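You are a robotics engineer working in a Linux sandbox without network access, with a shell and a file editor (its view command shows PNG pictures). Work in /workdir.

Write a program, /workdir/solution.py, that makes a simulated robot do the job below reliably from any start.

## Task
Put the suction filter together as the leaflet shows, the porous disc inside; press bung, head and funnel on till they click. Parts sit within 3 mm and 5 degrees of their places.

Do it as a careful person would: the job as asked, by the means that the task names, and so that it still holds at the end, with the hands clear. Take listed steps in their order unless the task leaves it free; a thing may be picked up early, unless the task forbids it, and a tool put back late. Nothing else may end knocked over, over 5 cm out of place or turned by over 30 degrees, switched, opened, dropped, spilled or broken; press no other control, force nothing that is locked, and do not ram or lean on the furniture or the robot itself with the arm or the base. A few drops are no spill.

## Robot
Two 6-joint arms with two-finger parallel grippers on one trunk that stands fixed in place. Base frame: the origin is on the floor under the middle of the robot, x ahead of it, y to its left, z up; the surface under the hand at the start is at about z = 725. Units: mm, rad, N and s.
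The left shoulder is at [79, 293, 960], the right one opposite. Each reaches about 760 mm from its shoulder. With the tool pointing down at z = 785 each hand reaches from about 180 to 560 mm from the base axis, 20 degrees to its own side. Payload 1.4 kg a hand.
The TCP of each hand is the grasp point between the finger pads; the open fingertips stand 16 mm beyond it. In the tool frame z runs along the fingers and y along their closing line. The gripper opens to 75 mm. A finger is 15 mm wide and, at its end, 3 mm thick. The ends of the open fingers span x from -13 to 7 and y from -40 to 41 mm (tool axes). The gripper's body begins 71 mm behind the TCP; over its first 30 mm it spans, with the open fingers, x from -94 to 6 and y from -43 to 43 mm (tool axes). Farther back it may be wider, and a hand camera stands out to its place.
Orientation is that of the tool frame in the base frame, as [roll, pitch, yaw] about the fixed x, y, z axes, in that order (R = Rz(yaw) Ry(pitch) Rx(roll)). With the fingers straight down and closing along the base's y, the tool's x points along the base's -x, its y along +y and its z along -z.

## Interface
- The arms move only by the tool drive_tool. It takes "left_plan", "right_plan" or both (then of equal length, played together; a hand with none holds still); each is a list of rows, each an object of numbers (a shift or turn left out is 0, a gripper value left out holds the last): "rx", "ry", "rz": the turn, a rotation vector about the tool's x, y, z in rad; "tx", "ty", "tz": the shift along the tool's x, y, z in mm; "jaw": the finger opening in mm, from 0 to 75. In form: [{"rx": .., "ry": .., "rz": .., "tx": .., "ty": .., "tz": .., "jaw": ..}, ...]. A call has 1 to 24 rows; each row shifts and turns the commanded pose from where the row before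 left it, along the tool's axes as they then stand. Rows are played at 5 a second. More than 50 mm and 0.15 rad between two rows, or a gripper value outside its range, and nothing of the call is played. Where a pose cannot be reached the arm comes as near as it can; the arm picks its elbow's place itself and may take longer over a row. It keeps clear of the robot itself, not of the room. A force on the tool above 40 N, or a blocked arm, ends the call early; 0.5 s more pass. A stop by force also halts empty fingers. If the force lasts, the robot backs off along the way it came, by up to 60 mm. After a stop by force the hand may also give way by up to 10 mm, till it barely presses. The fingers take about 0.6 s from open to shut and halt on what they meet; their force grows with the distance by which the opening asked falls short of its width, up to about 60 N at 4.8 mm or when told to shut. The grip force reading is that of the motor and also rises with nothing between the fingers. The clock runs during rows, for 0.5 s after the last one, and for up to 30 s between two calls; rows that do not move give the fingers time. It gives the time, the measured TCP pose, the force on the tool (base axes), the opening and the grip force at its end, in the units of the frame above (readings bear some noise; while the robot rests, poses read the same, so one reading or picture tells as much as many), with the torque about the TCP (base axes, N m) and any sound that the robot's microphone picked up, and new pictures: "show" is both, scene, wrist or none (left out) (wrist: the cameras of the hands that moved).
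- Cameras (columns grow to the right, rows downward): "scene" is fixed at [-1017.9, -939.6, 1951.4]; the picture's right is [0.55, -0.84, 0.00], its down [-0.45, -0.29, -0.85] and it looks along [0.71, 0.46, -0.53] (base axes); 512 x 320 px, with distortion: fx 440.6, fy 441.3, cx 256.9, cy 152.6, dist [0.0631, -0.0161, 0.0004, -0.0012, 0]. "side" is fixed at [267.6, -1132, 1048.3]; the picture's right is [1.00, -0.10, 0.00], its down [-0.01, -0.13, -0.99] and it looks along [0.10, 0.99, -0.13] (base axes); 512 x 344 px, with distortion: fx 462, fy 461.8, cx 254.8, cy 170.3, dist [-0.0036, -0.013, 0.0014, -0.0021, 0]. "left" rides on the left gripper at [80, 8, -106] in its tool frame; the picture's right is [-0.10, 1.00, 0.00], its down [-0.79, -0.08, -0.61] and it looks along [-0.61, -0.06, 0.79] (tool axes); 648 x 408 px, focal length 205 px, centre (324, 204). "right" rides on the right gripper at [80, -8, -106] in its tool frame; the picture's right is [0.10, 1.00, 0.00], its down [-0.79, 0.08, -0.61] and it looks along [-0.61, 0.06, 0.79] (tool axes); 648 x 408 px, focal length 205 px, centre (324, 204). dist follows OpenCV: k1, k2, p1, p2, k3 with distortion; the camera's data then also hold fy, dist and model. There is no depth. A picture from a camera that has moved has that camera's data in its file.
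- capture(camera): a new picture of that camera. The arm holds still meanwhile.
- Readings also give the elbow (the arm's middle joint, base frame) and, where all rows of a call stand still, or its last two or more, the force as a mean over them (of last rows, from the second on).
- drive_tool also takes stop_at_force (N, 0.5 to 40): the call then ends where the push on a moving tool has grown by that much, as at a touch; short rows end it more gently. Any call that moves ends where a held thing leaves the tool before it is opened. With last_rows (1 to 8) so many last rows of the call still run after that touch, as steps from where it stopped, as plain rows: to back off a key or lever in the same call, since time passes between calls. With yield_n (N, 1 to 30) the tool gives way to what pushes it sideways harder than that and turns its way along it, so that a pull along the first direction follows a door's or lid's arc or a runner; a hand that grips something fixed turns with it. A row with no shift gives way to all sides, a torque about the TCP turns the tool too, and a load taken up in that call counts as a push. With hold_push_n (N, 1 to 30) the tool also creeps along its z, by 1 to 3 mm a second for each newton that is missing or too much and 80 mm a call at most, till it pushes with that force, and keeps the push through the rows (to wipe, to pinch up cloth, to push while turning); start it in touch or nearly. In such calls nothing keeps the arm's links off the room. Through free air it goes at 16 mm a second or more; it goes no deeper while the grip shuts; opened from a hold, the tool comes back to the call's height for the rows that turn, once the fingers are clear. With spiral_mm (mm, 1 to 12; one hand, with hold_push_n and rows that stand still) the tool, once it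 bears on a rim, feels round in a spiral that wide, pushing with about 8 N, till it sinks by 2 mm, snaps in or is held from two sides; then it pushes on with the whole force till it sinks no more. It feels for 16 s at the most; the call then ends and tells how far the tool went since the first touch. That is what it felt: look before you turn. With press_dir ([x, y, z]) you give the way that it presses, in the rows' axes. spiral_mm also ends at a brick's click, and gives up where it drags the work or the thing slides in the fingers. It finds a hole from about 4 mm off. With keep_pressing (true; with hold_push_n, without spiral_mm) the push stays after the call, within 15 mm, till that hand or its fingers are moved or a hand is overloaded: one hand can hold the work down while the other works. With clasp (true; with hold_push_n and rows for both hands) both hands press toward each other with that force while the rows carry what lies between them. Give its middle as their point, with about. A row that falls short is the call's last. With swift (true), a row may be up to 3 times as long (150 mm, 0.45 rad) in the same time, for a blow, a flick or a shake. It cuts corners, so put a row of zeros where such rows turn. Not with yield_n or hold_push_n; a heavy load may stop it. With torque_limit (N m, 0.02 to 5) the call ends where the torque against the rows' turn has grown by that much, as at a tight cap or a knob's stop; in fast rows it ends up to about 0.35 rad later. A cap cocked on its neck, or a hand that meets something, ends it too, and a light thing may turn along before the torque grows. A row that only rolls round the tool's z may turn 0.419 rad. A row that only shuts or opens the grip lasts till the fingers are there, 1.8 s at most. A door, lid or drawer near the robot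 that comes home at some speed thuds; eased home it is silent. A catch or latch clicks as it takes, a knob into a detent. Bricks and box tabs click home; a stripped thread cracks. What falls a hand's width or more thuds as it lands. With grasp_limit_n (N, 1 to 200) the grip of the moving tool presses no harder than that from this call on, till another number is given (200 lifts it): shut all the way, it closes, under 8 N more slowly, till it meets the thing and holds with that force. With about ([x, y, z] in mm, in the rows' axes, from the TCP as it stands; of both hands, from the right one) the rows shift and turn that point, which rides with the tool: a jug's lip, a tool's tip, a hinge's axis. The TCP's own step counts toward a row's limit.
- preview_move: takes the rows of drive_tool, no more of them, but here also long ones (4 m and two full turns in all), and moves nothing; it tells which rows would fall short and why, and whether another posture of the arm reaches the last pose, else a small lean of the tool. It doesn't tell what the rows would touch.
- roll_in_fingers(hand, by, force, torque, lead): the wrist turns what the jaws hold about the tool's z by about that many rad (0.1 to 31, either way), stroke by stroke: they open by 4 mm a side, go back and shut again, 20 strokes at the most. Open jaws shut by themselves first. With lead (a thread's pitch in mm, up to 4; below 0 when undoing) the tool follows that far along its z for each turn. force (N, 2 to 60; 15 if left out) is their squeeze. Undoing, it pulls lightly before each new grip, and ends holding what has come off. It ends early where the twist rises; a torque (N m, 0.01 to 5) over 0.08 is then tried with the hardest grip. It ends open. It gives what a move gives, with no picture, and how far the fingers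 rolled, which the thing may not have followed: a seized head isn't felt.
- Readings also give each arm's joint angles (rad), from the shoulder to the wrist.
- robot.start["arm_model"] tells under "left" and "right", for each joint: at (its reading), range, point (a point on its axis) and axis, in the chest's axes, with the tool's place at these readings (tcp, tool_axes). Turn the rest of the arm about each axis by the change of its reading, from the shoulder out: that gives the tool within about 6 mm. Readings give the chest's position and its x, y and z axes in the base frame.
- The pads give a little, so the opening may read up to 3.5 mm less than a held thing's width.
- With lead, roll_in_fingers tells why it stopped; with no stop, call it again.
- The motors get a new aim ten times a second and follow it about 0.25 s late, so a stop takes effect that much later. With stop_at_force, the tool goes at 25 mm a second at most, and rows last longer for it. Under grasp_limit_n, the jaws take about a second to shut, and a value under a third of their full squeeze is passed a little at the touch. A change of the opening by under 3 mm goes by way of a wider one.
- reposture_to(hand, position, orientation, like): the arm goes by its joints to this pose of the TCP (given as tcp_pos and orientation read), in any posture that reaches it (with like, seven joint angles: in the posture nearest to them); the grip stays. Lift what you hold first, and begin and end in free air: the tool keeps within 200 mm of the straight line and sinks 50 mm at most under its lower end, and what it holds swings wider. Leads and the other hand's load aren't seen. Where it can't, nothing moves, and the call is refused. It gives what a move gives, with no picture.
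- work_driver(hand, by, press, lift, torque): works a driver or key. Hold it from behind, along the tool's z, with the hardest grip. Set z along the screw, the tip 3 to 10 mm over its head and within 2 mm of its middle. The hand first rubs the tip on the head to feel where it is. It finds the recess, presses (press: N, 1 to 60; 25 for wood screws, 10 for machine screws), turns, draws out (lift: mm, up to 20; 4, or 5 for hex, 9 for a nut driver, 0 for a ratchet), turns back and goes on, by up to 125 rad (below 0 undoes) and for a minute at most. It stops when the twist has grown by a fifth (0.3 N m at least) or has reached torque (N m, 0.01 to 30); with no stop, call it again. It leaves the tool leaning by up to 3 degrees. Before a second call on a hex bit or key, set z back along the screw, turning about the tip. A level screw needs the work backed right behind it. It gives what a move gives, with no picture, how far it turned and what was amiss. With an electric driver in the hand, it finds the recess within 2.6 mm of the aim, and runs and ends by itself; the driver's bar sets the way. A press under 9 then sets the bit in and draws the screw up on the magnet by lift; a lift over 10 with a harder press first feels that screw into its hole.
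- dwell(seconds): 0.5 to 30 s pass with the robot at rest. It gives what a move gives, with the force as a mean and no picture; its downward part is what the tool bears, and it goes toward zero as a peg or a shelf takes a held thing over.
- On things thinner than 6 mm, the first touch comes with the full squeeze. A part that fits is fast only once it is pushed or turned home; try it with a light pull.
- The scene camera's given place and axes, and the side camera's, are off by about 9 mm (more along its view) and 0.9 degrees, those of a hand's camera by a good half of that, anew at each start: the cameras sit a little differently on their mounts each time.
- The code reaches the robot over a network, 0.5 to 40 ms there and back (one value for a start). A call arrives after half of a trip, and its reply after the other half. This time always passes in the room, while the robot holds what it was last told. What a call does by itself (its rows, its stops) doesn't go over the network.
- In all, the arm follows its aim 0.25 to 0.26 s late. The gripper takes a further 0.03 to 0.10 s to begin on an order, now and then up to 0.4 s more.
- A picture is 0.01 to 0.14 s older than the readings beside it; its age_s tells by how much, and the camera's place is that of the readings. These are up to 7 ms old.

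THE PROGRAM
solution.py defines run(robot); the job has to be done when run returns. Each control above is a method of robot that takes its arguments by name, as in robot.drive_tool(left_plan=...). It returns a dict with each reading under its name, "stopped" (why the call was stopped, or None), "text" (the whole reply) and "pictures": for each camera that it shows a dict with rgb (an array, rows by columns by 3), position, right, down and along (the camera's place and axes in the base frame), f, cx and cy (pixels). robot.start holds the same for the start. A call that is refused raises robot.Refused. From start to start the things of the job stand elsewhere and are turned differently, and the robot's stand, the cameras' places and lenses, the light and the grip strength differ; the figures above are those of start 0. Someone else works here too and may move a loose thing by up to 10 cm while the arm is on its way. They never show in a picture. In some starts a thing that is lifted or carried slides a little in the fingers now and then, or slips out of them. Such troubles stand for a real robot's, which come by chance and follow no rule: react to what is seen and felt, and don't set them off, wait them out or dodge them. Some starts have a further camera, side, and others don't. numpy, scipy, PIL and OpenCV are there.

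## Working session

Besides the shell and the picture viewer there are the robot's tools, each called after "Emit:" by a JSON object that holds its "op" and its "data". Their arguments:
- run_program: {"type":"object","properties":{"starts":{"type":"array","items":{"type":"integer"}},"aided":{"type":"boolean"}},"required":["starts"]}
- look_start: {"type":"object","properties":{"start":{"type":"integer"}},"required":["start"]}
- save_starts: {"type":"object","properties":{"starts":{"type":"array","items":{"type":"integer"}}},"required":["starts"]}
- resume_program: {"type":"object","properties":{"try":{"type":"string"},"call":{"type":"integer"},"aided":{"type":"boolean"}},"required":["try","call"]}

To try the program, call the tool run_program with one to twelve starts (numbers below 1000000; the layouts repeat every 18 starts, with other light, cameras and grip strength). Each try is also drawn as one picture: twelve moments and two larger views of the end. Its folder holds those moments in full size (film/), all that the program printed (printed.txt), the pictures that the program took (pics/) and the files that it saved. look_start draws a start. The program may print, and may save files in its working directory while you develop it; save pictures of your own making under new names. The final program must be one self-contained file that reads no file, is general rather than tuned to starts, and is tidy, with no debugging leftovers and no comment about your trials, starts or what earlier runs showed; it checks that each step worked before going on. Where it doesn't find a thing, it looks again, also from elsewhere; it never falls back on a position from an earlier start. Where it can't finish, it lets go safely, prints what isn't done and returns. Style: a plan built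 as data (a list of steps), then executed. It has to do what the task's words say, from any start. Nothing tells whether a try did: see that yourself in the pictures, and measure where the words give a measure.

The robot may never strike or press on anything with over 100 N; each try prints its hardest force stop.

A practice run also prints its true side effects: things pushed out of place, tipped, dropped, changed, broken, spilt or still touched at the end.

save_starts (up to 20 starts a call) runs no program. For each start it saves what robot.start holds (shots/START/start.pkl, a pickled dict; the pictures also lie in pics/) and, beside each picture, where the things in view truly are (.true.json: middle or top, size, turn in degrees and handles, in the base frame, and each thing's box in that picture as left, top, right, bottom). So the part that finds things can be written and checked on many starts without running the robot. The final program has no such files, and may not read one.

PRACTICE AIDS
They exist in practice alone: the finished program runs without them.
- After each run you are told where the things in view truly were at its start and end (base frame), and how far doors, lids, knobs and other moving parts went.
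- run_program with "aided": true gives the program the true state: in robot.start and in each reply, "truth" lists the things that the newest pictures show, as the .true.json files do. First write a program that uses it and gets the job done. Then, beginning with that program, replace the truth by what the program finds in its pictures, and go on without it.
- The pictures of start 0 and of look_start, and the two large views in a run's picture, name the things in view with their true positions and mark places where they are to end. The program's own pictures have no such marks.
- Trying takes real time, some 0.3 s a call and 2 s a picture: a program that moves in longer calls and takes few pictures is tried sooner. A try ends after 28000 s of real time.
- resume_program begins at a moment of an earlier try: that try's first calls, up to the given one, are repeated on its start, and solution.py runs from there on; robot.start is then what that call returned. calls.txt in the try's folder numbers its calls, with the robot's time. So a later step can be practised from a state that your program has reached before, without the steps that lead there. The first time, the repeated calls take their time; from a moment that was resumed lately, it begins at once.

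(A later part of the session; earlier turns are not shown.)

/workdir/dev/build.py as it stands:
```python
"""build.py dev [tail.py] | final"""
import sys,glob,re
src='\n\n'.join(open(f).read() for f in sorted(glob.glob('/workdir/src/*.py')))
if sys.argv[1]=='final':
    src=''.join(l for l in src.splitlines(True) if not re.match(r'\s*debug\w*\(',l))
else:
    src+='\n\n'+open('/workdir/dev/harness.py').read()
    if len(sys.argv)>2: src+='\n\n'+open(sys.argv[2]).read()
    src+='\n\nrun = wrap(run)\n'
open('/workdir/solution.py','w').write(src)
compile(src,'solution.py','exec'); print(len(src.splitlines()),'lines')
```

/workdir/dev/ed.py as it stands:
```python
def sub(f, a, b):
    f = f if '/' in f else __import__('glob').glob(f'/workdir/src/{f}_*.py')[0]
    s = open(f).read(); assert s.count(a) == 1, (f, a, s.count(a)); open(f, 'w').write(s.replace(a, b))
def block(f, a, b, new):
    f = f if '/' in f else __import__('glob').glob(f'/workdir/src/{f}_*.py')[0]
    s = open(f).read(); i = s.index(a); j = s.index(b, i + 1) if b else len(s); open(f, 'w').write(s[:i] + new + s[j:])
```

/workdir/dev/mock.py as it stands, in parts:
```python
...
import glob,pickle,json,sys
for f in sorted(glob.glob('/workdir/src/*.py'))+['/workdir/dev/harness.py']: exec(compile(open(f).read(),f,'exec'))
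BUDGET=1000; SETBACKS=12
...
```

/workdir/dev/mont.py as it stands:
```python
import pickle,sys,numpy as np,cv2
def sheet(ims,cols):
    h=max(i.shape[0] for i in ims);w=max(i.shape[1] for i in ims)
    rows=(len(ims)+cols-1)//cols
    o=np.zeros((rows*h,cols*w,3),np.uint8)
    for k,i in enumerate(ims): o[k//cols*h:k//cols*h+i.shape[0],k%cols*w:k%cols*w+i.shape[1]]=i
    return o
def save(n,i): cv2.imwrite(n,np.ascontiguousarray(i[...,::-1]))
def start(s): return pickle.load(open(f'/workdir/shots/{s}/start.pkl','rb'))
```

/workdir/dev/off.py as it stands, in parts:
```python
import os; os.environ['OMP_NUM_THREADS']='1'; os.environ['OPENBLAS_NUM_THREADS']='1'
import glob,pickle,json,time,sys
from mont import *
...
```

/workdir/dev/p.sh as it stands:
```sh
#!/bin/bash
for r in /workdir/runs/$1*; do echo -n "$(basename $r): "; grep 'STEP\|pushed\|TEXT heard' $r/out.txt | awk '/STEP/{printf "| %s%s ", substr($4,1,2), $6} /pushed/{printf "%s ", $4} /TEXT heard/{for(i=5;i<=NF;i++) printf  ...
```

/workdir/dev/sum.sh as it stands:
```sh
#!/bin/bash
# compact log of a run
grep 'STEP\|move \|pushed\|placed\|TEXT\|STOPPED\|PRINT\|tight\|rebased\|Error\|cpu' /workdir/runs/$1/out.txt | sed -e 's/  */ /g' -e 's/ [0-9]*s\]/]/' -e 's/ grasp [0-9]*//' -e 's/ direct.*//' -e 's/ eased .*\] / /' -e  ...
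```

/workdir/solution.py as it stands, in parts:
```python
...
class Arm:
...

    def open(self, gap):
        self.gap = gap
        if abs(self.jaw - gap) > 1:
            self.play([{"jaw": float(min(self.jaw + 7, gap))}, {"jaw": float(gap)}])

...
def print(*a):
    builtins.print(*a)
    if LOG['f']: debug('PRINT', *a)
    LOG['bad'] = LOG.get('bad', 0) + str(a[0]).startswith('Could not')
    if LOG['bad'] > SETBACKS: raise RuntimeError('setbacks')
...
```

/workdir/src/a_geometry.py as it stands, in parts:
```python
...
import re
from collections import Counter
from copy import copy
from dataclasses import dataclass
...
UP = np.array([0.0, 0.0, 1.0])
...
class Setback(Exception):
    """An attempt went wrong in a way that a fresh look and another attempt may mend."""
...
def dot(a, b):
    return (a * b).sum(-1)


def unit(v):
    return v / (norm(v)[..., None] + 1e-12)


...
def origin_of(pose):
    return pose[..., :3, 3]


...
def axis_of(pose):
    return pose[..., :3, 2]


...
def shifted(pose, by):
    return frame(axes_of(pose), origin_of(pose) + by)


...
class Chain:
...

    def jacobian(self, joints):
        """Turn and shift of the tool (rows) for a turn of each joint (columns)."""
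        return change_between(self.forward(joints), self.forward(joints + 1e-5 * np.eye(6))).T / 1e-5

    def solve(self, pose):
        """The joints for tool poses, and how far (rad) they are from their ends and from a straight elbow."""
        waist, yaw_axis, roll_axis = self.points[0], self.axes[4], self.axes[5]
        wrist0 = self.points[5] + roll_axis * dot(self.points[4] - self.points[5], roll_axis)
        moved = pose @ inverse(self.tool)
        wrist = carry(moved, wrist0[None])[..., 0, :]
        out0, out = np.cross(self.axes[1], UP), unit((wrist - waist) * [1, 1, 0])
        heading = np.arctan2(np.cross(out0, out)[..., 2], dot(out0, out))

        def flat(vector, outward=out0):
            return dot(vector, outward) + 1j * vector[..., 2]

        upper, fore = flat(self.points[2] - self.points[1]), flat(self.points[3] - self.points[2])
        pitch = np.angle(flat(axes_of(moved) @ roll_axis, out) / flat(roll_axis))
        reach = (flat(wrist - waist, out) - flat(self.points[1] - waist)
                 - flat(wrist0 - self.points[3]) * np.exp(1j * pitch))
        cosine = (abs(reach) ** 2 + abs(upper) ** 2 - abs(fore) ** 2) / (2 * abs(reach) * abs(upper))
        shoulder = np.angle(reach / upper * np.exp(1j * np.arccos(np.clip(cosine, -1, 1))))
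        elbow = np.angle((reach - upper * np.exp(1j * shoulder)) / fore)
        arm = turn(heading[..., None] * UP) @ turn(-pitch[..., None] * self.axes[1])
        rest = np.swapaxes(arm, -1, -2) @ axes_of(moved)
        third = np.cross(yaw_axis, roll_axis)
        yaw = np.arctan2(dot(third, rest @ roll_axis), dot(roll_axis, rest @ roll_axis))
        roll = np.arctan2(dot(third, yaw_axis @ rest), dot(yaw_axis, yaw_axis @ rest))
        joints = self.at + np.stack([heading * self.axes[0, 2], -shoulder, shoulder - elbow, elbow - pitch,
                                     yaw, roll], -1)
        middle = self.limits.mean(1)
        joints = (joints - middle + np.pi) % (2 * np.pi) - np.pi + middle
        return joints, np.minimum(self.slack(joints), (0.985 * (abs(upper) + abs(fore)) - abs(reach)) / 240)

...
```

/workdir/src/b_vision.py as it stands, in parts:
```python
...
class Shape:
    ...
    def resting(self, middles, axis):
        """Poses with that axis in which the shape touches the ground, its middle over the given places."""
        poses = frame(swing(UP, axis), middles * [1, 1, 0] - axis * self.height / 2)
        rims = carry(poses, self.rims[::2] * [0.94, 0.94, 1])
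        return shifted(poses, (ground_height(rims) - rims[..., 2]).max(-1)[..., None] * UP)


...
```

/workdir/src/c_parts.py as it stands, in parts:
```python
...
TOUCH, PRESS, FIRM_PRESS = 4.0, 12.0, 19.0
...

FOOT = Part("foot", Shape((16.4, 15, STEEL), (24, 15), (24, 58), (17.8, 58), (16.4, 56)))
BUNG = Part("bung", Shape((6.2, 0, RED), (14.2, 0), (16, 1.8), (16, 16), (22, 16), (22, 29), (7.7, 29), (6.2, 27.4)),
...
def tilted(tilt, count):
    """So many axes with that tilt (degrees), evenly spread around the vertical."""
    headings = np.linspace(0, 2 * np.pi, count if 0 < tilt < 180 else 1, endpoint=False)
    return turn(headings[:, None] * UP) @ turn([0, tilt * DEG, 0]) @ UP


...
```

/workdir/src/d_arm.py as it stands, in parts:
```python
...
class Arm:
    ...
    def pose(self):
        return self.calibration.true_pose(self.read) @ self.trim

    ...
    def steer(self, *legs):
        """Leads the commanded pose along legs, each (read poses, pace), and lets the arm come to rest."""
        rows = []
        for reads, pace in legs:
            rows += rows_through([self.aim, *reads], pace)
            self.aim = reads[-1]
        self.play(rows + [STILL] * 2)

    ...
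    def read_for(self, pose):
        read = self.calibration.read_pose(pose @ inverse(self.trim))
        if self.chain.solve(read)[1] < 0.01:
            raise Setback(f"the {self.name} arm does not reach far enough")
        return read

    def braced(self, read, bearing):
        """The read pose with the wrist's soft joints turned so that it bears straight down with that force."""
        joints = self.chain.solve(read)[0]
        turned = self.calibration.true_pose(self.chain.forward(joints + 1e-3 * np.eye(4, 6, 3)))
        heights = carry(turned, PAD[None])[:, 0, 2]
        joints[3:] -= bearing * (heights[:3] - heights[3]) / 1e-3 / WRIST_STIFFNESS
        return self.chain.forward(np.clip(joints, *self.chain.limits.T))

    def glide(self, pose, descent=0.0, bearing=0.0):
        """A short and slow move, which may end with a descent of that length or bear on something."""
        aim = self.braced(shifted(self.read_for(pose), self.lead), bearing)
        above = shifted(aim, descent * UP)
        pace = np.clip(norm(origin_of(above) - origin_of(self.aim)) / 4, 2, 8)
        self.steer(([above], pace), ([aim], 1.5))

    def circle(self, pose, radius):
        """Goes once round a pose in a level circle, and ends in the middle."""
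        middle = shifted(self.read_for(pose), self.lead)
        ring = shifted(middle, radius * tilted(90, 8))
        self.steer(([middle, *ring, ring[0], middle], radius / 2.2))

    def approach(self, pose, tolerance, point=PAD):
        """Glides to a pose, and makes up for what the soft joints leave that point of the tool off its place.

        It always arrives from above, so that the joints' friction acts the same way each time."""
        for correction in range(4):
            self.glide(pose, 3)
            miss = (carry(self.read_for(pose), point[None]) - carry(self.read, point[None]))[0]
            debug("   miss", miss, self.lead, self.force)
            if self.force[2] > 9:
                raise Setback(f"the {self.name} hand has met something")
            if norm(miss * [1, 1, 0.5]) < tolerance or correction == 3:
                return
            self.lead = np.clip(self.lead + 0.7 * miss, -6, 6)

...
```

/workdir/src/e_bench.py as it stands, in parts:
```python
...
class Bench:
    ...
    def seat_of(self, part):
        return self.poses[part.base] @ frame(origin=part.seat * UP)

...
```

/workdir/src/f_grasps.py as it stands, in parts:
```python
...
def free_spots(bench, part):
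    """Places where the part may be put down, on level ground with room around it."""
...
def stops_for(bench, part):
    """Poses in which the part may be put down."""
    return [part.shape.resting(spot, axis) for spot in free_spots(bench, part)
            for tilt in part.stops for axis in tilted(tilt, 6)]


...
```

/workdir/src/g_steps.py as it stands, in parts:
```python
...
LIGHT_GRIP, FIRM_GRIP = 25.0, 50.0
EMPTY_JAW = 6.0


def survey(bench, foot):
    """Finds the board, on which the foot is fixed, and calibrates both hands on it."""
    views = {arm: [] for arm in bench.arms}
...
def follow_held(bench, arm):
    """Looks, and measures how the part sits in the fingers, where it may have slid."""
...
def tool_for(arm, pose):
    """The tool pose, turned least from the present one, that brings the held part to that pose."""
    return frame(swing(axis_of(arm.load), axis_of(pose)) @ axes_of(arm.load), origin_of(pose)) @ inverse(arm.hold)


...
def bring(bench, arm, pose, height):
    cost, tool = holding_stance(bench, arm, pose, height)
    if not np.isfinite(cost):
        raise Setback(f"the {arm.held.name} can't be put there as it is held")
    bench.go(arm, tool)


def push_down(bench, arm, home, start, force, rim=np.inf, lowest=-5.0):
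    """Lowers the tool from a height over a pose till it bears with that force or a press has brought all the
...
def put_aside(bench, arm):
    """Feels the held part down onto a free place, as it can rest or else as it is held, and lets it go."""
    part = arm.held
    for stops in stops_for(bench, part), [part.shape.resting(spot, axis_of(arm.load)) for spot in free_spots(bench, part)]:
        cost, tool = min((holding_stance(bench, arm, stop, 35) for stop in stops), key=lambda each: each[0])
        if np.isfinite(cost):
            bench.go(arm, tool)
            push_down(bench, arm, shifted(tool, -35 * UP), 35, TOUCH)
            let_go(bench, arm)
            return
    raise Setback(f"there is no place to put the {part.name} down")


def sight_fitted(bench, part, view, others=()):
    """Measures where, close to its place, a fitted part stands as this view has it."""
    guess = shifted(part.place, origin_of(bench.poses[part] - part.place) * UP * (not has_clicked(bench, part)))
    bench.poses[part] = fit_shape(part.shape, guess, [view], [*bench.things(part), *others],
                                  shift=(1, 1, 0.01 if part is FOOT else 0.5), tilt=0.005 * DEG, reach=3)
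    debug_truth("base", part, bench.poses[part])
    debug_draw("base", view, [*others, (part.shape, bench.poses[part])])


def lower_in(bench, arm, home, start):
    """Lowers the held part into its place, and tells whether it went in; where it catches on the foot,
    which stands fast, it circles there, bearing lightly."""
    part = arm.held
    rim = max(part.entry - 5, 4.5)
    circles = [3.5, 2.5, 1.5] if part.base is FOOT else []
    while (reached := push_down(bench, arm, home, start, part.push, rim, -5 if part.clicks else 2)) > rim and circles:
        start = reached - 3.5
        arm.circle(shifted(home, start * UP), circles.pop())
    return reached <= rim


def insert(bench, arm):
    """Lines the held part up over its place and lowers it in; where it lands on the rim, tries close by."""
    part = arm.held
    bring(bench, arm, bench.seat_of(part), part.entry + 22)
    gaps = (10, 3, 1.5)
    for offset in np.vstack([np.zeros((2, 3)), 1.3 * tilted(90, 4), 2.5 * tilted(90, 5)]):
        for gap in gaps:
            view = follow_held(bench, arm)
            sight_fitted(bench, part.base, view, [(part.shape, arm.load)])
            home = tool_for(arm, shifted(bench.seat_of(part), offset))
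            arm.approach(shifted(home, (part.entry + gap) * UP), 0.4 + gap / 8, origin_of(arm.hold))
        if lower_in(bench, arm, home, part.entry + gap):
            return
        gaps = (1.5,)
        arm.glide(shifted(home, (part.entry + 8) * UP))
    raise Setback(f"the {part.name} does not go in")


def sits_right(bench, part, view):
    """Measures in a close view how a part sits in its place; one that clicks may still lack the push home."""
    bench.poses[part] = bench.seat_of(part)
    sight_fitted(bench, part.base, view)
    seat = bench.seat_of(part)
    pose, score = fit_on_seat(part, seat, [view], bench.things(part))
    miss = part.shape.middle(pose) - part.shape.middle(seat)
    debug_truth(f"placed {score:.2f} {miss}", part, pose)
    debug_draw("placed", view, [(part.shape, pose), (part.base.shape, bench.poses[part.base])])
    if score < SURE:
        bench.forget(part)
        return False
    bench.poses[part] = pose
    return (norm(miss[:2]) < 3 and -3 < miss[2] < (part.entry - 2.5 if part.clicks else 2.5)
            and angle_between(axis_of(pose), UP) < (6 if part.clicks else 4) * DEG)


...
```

```bash
cd /workdir && cat > /tmp/e.py <<'EOF'
from ed import *
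sub('c', "(24, 58), (17.8, 58), (16.4, 56))", "(24, 58.7), (17.8, 58.7), (16.4, 56.7))")
sub('g', "shift=(1, 1, 0.01 if part is FOOT else 0.5)", "shift=(1, 1, 0.5)")
block('d', '    def circle(', '    def approach(', '''    def circle(self, pose, radius, bearing):
        """Goes once round a pose in a level circle, bearing on something, and ends in the middle."""
        middle = self.braced(shifted(self.read_for(pose), self.lead), bearing)
        ring = shifted(middle, radius * tilted(90, 8))
        self.steer(([middle, *ring, ring[0], middle], radius / 2))

''')
block('g', 'def lower_in(', 'def sits_right(', '''def lower_in(bench, arm, home, start):
    """Lowers the held part into its place, and tells whether it went in; where it catches on the foot,
    which can't be knocked loose, it circles there, bearing lightly."""
    part = arm.held
    rim = max(part.entry - 5, 4.5)
    circles = [3.0, 2.0] if part.base is FOOT else []
    while (reached := push_down(bench, arm, home, start, part.push, rim, -5 if part.clicks else 2)) > rim and circles:
        arm.circle(shifted(home, (reached - 2) * UP), circles.pop(), TOUCH)
        start = origin_of(arm.pose - home)[2]
    return reached <= rim


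def insert(bench, arm):
    """Lines the held part up over its place and lowers it in; where it lands on the rim, tries close by."""
    part = arm.held
    bring(bench, arm, bench.seat_of(part), part.entry + 22)
    back, gaps = unit(arm.pose[:3, 0] * [1, 1, 0]), (10, 3, 1.5)
    for offset in np.dot(AIMS, [back, np.cross(UP, back)]):
        for gap in gaps:
            view = follow_held(bench, arm)
            sight_fitted(bench, part.base, view, [(part.shape, arm.load)])
            home = tool_for(arm, shifted(bench.seat_of(part), offset))
            arm.approach(shifted(home, (part.entry + gap) * UP), 0.4 + gap / 8, origin_of(arm.hold))
        if lower_in(bench, arm, home, part.entry + gap):
            return
        gaps = (1.5,)
        arm.glide(shifted(home, (part.entry + 8) * UP))
    raise Setback(f"the {part.name} does not go in")


''')
sub('g', '''EMPTY_JAW = 6.0
''', '''EMPTY_JAW = 6.0

# Where a part is aimed, one try after the other: so far back toward the wrist from its place, and so far sideways.
AIMS = ((0, 0), (0, 0), (1.3, 0), (2.5, 0), (0, 1.3), (0, -1.3), (-1.3, 0), (1, 2.3), (1, -2.3), (-2, 1.5), (-2, -1.5))
''')
EOF
PYTHONPATH=dev python /tmp/e.py && python dev/build.py dev && timeout 500 python dev/mock.py '[10]' 2>&1 | tail -3
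```

```text
1802 lines
== 10
The suction filter is put together.
  on ['foot', 'bung', 'head', 'disc', 'funnel', 'lid'] 4 hits 0 calls 216 t 300 cpu 31
```

Emit:
{"op": "run_program", "data": {"starts": [64,53,82,71,79,68]}}

```text
start 64: the program ran to its end; ended at 476 s after 275 calls; force stops 0; side effects: none; picture: runs/030_start64/film.png
truly, at the start (base frame, mm): porous disc middle [389.0, 355.0, 735.0], turned 149.0 degrees; funnel lid middle [431.0, -41.0, 747.0], turned 69.0 degrees; rubber bung middle [336.0, 224.0, 744.0], turned 102.0 degrees; filter head middle [331.0, -156.0, 753.0], turned -64.0 degrees; filter funnel middle [511.0, 324.0, 770.0], turned 106.0 degrees; suction foot middle [507.0, 90.0, 762.0], turned -90.0 degrees; filter set board middle [480.0, 90.0, 743.0], turned -90.0 degrees
truly, at the end (base frame, mm): porous disc middle [506.0, 91.0, 832.0], turned 67.0 degrees; funnel lid middle [506.0, 90.0, 907.0], turned 81.0 degrees; rubber bung middle [505.0, 90.0, 790.0], turned 9.0 degrees; filter head middle [506.0, 90.0, 804.0], turned -25.0 degrees; filter funnel middle [506.0, 90.0, 864.0], turned 86.0 degrees; folded teal t-shirt middle [474.0, -469.0, 754.0], turned -89.0 degrees; folded teal t-shirt middle [491.0, -464.0, 734.0], turned -91.0 degrees
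truly, parts that move: brown sample box left front ear turns from 90 (shut) to 0 (open) degrees: 0 at the start, 0 to 0 on the way, 0 at the end
The lid is no longer where it was.
Could not put the lid on the funnel this time: something has been moved.
The suction filter is put together.

start 53: the program ran to its end; ended at 483 s after 285 calls; force stops 0; side effects: none; picture: runs/030_start53/film.png
truly, at the start (base frame, mm): porous disc middle [517.0, -17.0, 731.0], turned -144.0 degrees; funnel lid middle [376.0, -270.0, 745.0], turned 95.0 degrees; rubber bung middle [229.0, 96.0, 746.0], turned -100.0 degrees; filter head middle [255.0, -74.0, 753.0], turned -134.0 degrees; filter funnel middle [450.0, 181.0, 770.0], turned 78.0 degrees; suction foot middle [407.0, -10.0, 762.0], turned -90.0 degrees; filter set board middle [380.0, -10.0, 743.0], turned -90.0 degrees; suction filter leaflet middle [651.0, 27.0, 858.0], turned -91.0 degrees
truly, at the end (base frame, mm): porous disc middle [406.0, -10.0, 832.0], turned -124.0 degrees; funnel lid middle [406.0, -10.0, 907.0], turned 173.0 degrees; rubber bung middle [405.0, -10.0, 790.0], turned -9.0 degrees; filter head middle [405.0, -10.0, 804.0], turned 177.0 degrees; filter funnel middle [406.0, -10.0, 864.0], turned 57.0 degrees; folded teal t-shirt middle [374.0, -569.0, 754.0], turned -89.0 degrees; folded teal t-shirt middle [391.0, -564.0, 734.0], turned -91.0 degrees
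The suction filter is put together.

start 82: the program ran to its end; ended at 404 s after 235 calls; force stops 0; side effects: none; picture: runs/030_start82/film.png
truly, at the start (base frame, mm): porous disc middle [389.0, 355.0, 735.0], turned 149.0 degrees; funnel lid middle [431.0, -41.0, 747.0], turned 69.0 degrees; rubber bung middle [336.0, 224.0, 744.0], turned 102.0 degrees; filter head middle [331.0, -156.0, 753.0], turned -64.0 degrees; filter funnel middle [511.0, 324.0, 770.0], turned 106.0 degrees; filter set board middle [480.0, 90.0, 743.0], turned -90.0 degrees; suction foot middle [507.0, 90.0, 762.0], turned -90.0 degrees
truly, at the end (base frame, mm): porous disc middle [506.0, 90.0, 832.0], turned 67.0 degrees; funnel lid middle [505.0, 90.0, 907.0], turned 89.0 degrees; rubber bung middle [505.0, 90.0, 790.0], turned 10.0 degrees; filter head middle [506.0, 90.0, 804.0], turned -25.0 degrees; filter funnel middle [506.0, 90.0, 864.0], turned 86.0 degrees; folded teal t-shirt middle [474.0, -469.0, 754.0], turned -89.0 degrees; folded teal t-shirt middle [491.0, -464.0, 734.0], turned -91.0 degrees
The suction filter is put together.

start 71: the program ran to its end; ended at 475 s after 280 calls; force stops 0; side effects: none; picture: runs/030_start71/film.png
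truly, at the start (base frame, mm): porous disc middle [517.0, -17.0, 731.0], turned -144.0 degrees; funnel lid middle [376.0, -270.0, 745.0], turned 95.0 degrees; rubber bung middle [229.0, 96.0, 746.0], turned -100.0 degrees; filter head middle [255.0, -74.0, 753.0], turned -134.0 degrees; filter funnel middle [450.0, 181.0, 770.0], turned 78.0 degrees; suction foot middle [407.0, -10.0, 762.0], turned -90.0 degrees; filter set board middle [380.0, -10.0, 743.0], turned -90.0 degrees; suction filter leaflet middle [651.0, 27.0, 858.0], turned -91.0 degrees; folded teal t-shirt middle [374.0, -569.0, 754.0], turned -89.0 degrees; folded teal t-shirt middle [391.0, -564.0, 734.0], turned -91.0 degrees
truly, at the end (base frame, mm): porous disc middle [406.0, -10.0, 832.0], turned -124.0 degrees; funnel lid middle [406.0, -11.0, 907.0], turned 172.0 degrees; rubber bung middle [405.0, -10.0, 790.0], turned 22.0 degrees; filter head middle [406.0, -10.0, 804.0], turned 176.0 degrees; filter funnel middle [406.0, -10.0, 864.0], turned 57.0 degrees; folded teal t-shirt middle [374.0, -569.0, 754.0], turned -89.0 degrees; folded teal t-shirt middle [391.0, -564.0, 734.0], turned -91.0 degrees
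The suction filter is put together.

start 79: the program ran to its end; ended at 484 s after 301 calls; force stops 0; side effects: none; picture: runs/030_start79/film.png
truly, at the start (base frame, mm): porous disc middle [340.0, 194.0, 739.0], turned -103.0 degrees; funnel lid middle [301.0, 49.0, 744.0], turned -63.0 degrees; rubber bung middle [574.0, 196.0, 744.0], turned 126.0 degrees; filter head middle [352.0, -203.0, 761.0], turned 9.0 degrees; filter funnel middle [357.0, 314.0, 767.0], turned -33.0 degrees; suction foot middle [457.0, 40.0, 762.0], turned -90.0 degrees; filter set board middle [430.0, 40.0, 743.0], turned -90.0 degrees
truly, at the end (base frame, mm): funnel lid middle [456.0, 41.0, 908.0], turned -3.0 degrees; rubber bung middle [455.0, 40.0, 790.0], turned 147.0 degrees; filter head middle [456.0, 40.0, 804.0], turned 9.0 degrees; filter funnel middle [456.0, 40.0, 864.0], turned -104.0 degrees; folded teal t-shirt middle [424.0, -519.0, 754.0], turned -89.0 degrees; folded teal t-shirt middle [441.0, -514.0, 734.0], turned -91.0 degrees
truly, parts that move: brown sample box left back ear turns from 90 (shut) to 0 (open) degrees: 0 at the start, 0 to 0 on the way, 0 at the end; brown sample box left lid wing turns from 90 (shut) to 0 (open) degrees: 0 at the start, 0 to 0 on the way, 0 at the end; brown sample box left side turns from 90 (shut) to 0 (open) degrees: 0 at the start, 0 to 0 on the way, 0 at the end
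The suction filter is put together.

start 68: the program ran to its end; ended at 404 s after 246 calls; force stops 0; side effects: none; picture: runs/030_start68/film.png
truly, at the start (base frame, mm): porous disc middle [321.0, 113.0, 739.0], turned 100.0 degrees; funnel lid middle [375.0, -312.0, 747.0], turned 14.0 degrees; rubber bung middle [395.0, 132.0, 747.0], turned 132.0 degrees; filter head middle [469.0, 83.0, 761.0], turned 174.0 degrees; filter funnel middle [318.0, -136.0, 770.0], turned -85.0 degrees; suction foot middle [457.0, -110.0, 762.0], turned -90.0 degrees; filter set board middle [430.0, -110.0, 743.0], turned -90.0 degrees; suction filter leaflet middle [694.0, -133.0, 858.0], turned -84.0 degrees
truly, at the end (base frame, mm): porous disc middle [455.0, -110.0, 833.0], turned 60.0 degrees; funnel lid middle [454.0, -111.0, 908.0], turned 35.0 degrees; rubber bung middle [455.0, -110.0, 790.0], turned 114.0 degrees; filter head middle [455.0, -110.0, 805.0], turned 163.0 degrees; filter funnel middle [454.0, -111.0, 864.0], turned -104.0 degrees; folded teal t-shirt middle [424.0, -669.0, 754.0], turned -89.0 degrees; folded teal t-shirt middle [441.0, -664.0, 734.0], turned -91.0 degrees; filter set board middle [430.0, -110.0, 743.0], turned -90.0 degrees; suction foot middle [457.0, -110.0, 762.0], turned -90.0 degrees
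The suction filter is put together.
```

```bash
cd /workdir; dev/p.sh 030; dev/sum.sh 030_start64 | tail -12; grep 'lid' runs/030_start64/out.txt | grep 'found\|check' | tail -5
```

```text
030_start53: | pubung -0.8 | pubung 4.4 | prbung S 1.6 | puhead S -0.2 | ladisc 3.1 | pufunnel S 0.6 | pulid 1.8  
030_start64: | pubung 16.3 S 0.5 | puhead 24.6 S -1.1 | ladisc 3.3 | pufunnel SP S -0.5 | pulid | pulid 0.5  
030_start68: | pubung 13.5 6.9 | prbung S 0.2 | puhead S 0.0 | ladisc 4.3 | pufunnel S 0.4 | pulid 1.9  
030_start71: | pubung -0.8 | pubung 2.8 | prbung S 1.8 | puhead S -0.4 | ladisc 2.9 | pufunnel S 0.7 | pulid 0.8  
030_start79: | pubung 0.5 | pubung 4.3 | prbung S 0.9 | puhead S P -0.2 | prhead S -1.2 | ladisc P S 2.2 | pufunnel P SS -0.5 | pulid 1.6  
030_start82: | pubung S -0.5 | puhead S 0.7 | ladisc 3.8 | pufunnel SP S 0.1 | pulid 1.2  
[220] placed 0.75 [ 0.18 0.13 -0.36] funnel [ 25.95 0.22 138.99] tilt 0.3 [-0.03 0.3 ] 
[220] STEP put the lid on the funnel 1
[220] move lid 0 lean 30.0 costs 2.3 4.6 6.9
[232] PRINT The lid is no longer where it was.
[232] PRINT Could not put the lid on the funnel this time: something has been moved.
[232] STEP put the lid on the funnel 2
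[232] move lid 0 lean 30.0 costs 3.0 4.6 7.6
[270] pushed 0.5 3
[273] placed 1.06 [-0.52 0.31 0.71] lid [ 25.17 0.57 182.94] tilt 0.1 [-0.1 -0.03] 
[273] STEP take the hands away 1
[275] PRINT The suction filter is put together.
[275] cpu 29.486036762999998
[232 406s]   check lid 0.03 0.81
[232 406s] found lid [ -41.21 -181.91   21.92] tilt 1.0 [-0.73  0.69] 
[236 410s]   check lid 0.9 0.79
[242 420s]   check lid 0.94 0.81
[247 429s]   check lid 0.93 0.76
```

```bash
cd /workdir && python dev/build.py final && cat > dev/lint.py <<'EOF'
import ast,re,collections
s=open('/workdir/solution.py').read(); t=ast.parse(s)
for i,l in enumerate(s.splitlines(),1):
    if len(l)>120: print('long',i,len(l))
    if l!=l.rstrip(): print('trail',i)
if '\n\n\n\n' in s: print('blank lines', [s[:m.start()].count('\n') for m in re.finditer('\n\n\n\n',s)])
loads=collections.Counter(n.id for n in ast.walk(t) if isinstance(n,ast.Name) and isinstance(n.ctx,ast.Load))
attrs=collections.Counter(n.attr for n in ast.walk(t) if isinstance(n,ast.Attribute) and isinstance(n.ctx,ast.Load))
for n in t.body:
    names=[]
    if isinstance(n,(ast.Import,ast.ImportFrom)): names=[a.asname or a.name for a in n.names]
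    elif isinstance(n,(ast.FunctionDef,ast.ClassDef)): names=[n.name]
    elif isinstance(n,ast.Assign): names=[x.id for x in ast.walk(n) if isinstance(x,ast.Name) and isinstance(x.ctx,ast.Store)]
    for x in names:
        if not loads[x]: print('unused top',x)
for c in ast.walk(t):
    if isinstance(c,ast.ClassDef):
        for n in c.body:
            x=n.name if isinstance(n,ast.FunctionDef) else n.target.id if isinstance(n,ast.AnnAssign) else None
            if x and not x.startswith('__') and not attrs[x]: print('unused member',c.name,x)
    if isinstance(c,ast.Attribute) and isinstance(c.ctx,ast.Store) and not attrs[c.attr]: print('unused attr',c.attr)
    if isinstance(c,ast.FunctionDef):
        ld={n.id for n in ast.walk(c) if isinstance(n,ast.Name) and isinstance(n.ctx,ast.Load)}
        st={n.id for n in ast.walk(c) if isinstance(n,ast.Name) and isinstance(n.ctx,ast.Store)}|{a.arg for a in c.args.args}
        for x in st-ld-{'_','self'}: print('unused local',c.name,x)
print([w for w in ('debug','truth','open(','TODO') if re.search(r'(?<![\w.])'+re.escape(w),s.replace('def open(',''))])
EOF
python dev/lint.py
```

```text
1727 lines
long 1545 123
blank lines [252, 653]
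unused top Counter
unused member Chain jacobian
[]
```

```bash
cd /workdir && cat > /tmp/e.py <<'EOF'
from ed import *
import glob
sub('a', "from collections import Counter\n", "")
block('a', '    def jacobian(', '    def solve(', '')
for f in glob.glob('/workdir/src/*.py'):
    s=open(f).read().rstrip('\n')+'\n'; open(f,'w').write(s)
sub('g', '''    for stops in stops_for(bench, part), [part.shape.resting(spot, axis_of(arm.load)) for spot in free_spots(bench, part)]:
''', '''    as_held = [part.shape.resting(spot, axis_of(arm.load)) for spot in free_spots(bench, part)]
    for stops in (stops_for(bench, part), as_held):
''')
EOF
PYTHONPATH=dev python /tmp/e.py; grep -n 'jacobian\|Counter' dev/mock.py dev/off.py dev/harness.py; sed -i 's/^import glob,pickle,json,time,sys/import glob,pickle,json,time,sys\nfrom collections import Counter/' dev/off.py; python dev/build.py final && python dev/lint.py && python dev/build.py dev && timeout 500 python dev/mock.py '[3]' 2>&1 | tail -3
```

```text
1719 lines
[]
1794 lines
== 3
The suction filter is put together.
  on ['foot', 'bung', 'head', 'disc', 'funnel', 'lid'] 4 hits 0 calls 217 t 302 cpu 26
```

```bash
cd /workdir && for r in 030_start79 027_start53 027_start44 028_start63; do echo $r; sed -n '/STEP lay the disc/,/STEP put the funnel/p' runs/$r/out.txt | grep 'push\|heard\|move' | sed -e 's/  */ /g' -e 's/ \[[-0-9., ]*,[-0-9., ]*\]$//' | cut -c1-90; done
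```

```text
030_start79
[182 291s] move disc 0 lean 20.0 grasp 10 costs 2.7 3.4 6.2 direct [6.17 9.79]
[213 342s] push 6.0 [ 0.61 -0.67 5.59] [-0.21 0.11 0.87]
[214 343s] push 4.5 [ 0.61 -0.06 4.8 ] [-0.14 0. 1.47]
[215 344s] TEXT heard: pop
[215 344s] push 3.0 [0.03 0.08 2.09] [-1.01 0.32 1.23]
[216 346s] TEXT heard: snap
[216 346s] push 1.5 [0.23 0.37 2. ] [ 0.24 -0.4 3.32]
[217 347s] push 0.0 [-0.66 -0.69 1.47] [-0.1 0.57 6.26]
[218 349s] pushed 2.2 eased [-0.07 -0.01 1.87] [-1.36 0.83 5.25] 2
027_start53
[185 335s] move disc 1 lean 25.0 grasp 11 costs 4.3 3.4 7.8 direct [10.71 7.76]
[217 386s] push 6.0 [-0.19 0.56 5.7 ] [-0.21 -0.54 1.07]
[218 387s] push 4.5 [-0.38 0.74 4.8 ] [-0.87 -1.15 2.46]
[219 389s] TEXT heard: pop
[219 389s] push 3.0 [-0.67 0.14 3.36] [ 0.28 -0.3 6.72]
[220 390s] TEXT heard: snap
[220 390s] pushed 4.2 eased [-0.38 0.34 3.59] [-3.42 -3.37 3.88] 2
027_start44
[180 317s] move disc 0 lean 20.0 grasp 10 costs 3.2 3.7 6.9 direct [6.93 8.51]
[207 366s] push 6.0 [0.47 0.04 5.91] [-1.54 1.08 0.71]
[208 368s] push 4.5 [0.36 0.46 5.33] [ 0.23 -0.65 3.05]
[209 369s] push 3.0 [0.17 0.86 4.62] [-4.39 1.94 3.88]
[210 371s] push 1.5 [0.18 0.96 4.3 ] [-2.94 0.77 5.69]
[211 372s] pushed 5.0 eased [0.17 0.75 4.92] [ 1.09 -1.35 6.76] 2
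[217 383s] push 6.0 [-0.48 0.55 5.45] [ 1.14 -0.71 0.16]
[218 384s] push 4.5 [0.02 0.46 5.17] [ 0.88 -0.7 0.4 ]
[219 386s] push 3.0 [-0.28 0.17 4.17] [ 1.33 -1.02 4.71]
[220 387s] push 1.0 [-0.39 0.77 3.69] [ 0.77 -0.69 6.12]
[221 389s] pushed 4.5 eased [ 0.2 -0.04 4.62] [ 0.32 -0.7 5.09] 2
028_start63
[135 219s] move disc 0 lean 20.0 grasp 10 costs 2.9 3.4 6.4 direct [6.35 inf]
[168 275s] push 6.0 [ 0.1 -0.09 7.42] [-0.48 0.25 0.47]
[169 277s] push 4.5 [-0.11 0.21 6.94] [0.21 0. 0.94]
[170 278s] push 3.0 [-0.11 0.02 5.64] [-0.92 0.51 1.05]
[171 279s] push 1.5 [-0.31 0.33 4.35] [ 0.66 -0.28 4.31]
[172 281s] push 0.0 [-0.31 0.14 3.78] [ 2.18 -1. 7.38]
[173 283s] pushed 4.6 eased [ 0.1 -0.46 4.37] [0.02 0.04 0.71] 2
[180 295s] push 6.0 [-1.55 0.57 5.4 ] [-0.58 0.82 -0.08]
[181 296s] push 4.5 [-0.95 0.27 5.17] [ 0.02 -0.11 0.5 ]
[182 297s] push 3.0 [-0.74 -0.22 4.65] [ 0.24 -0.06 1.02]
[183 299s] push 1.5 [-0.54 -0.41 3.75] [-0.18 0.47 1.16]
[184 300s] push 0.0 [-0.55 -0.12 3.25] [ 1.44 -0.39 6.11]
[185 301s] pushed 4.0 eased [-0.15 -0.13 4.03] [-0.94 0.68 3.12] 2
```

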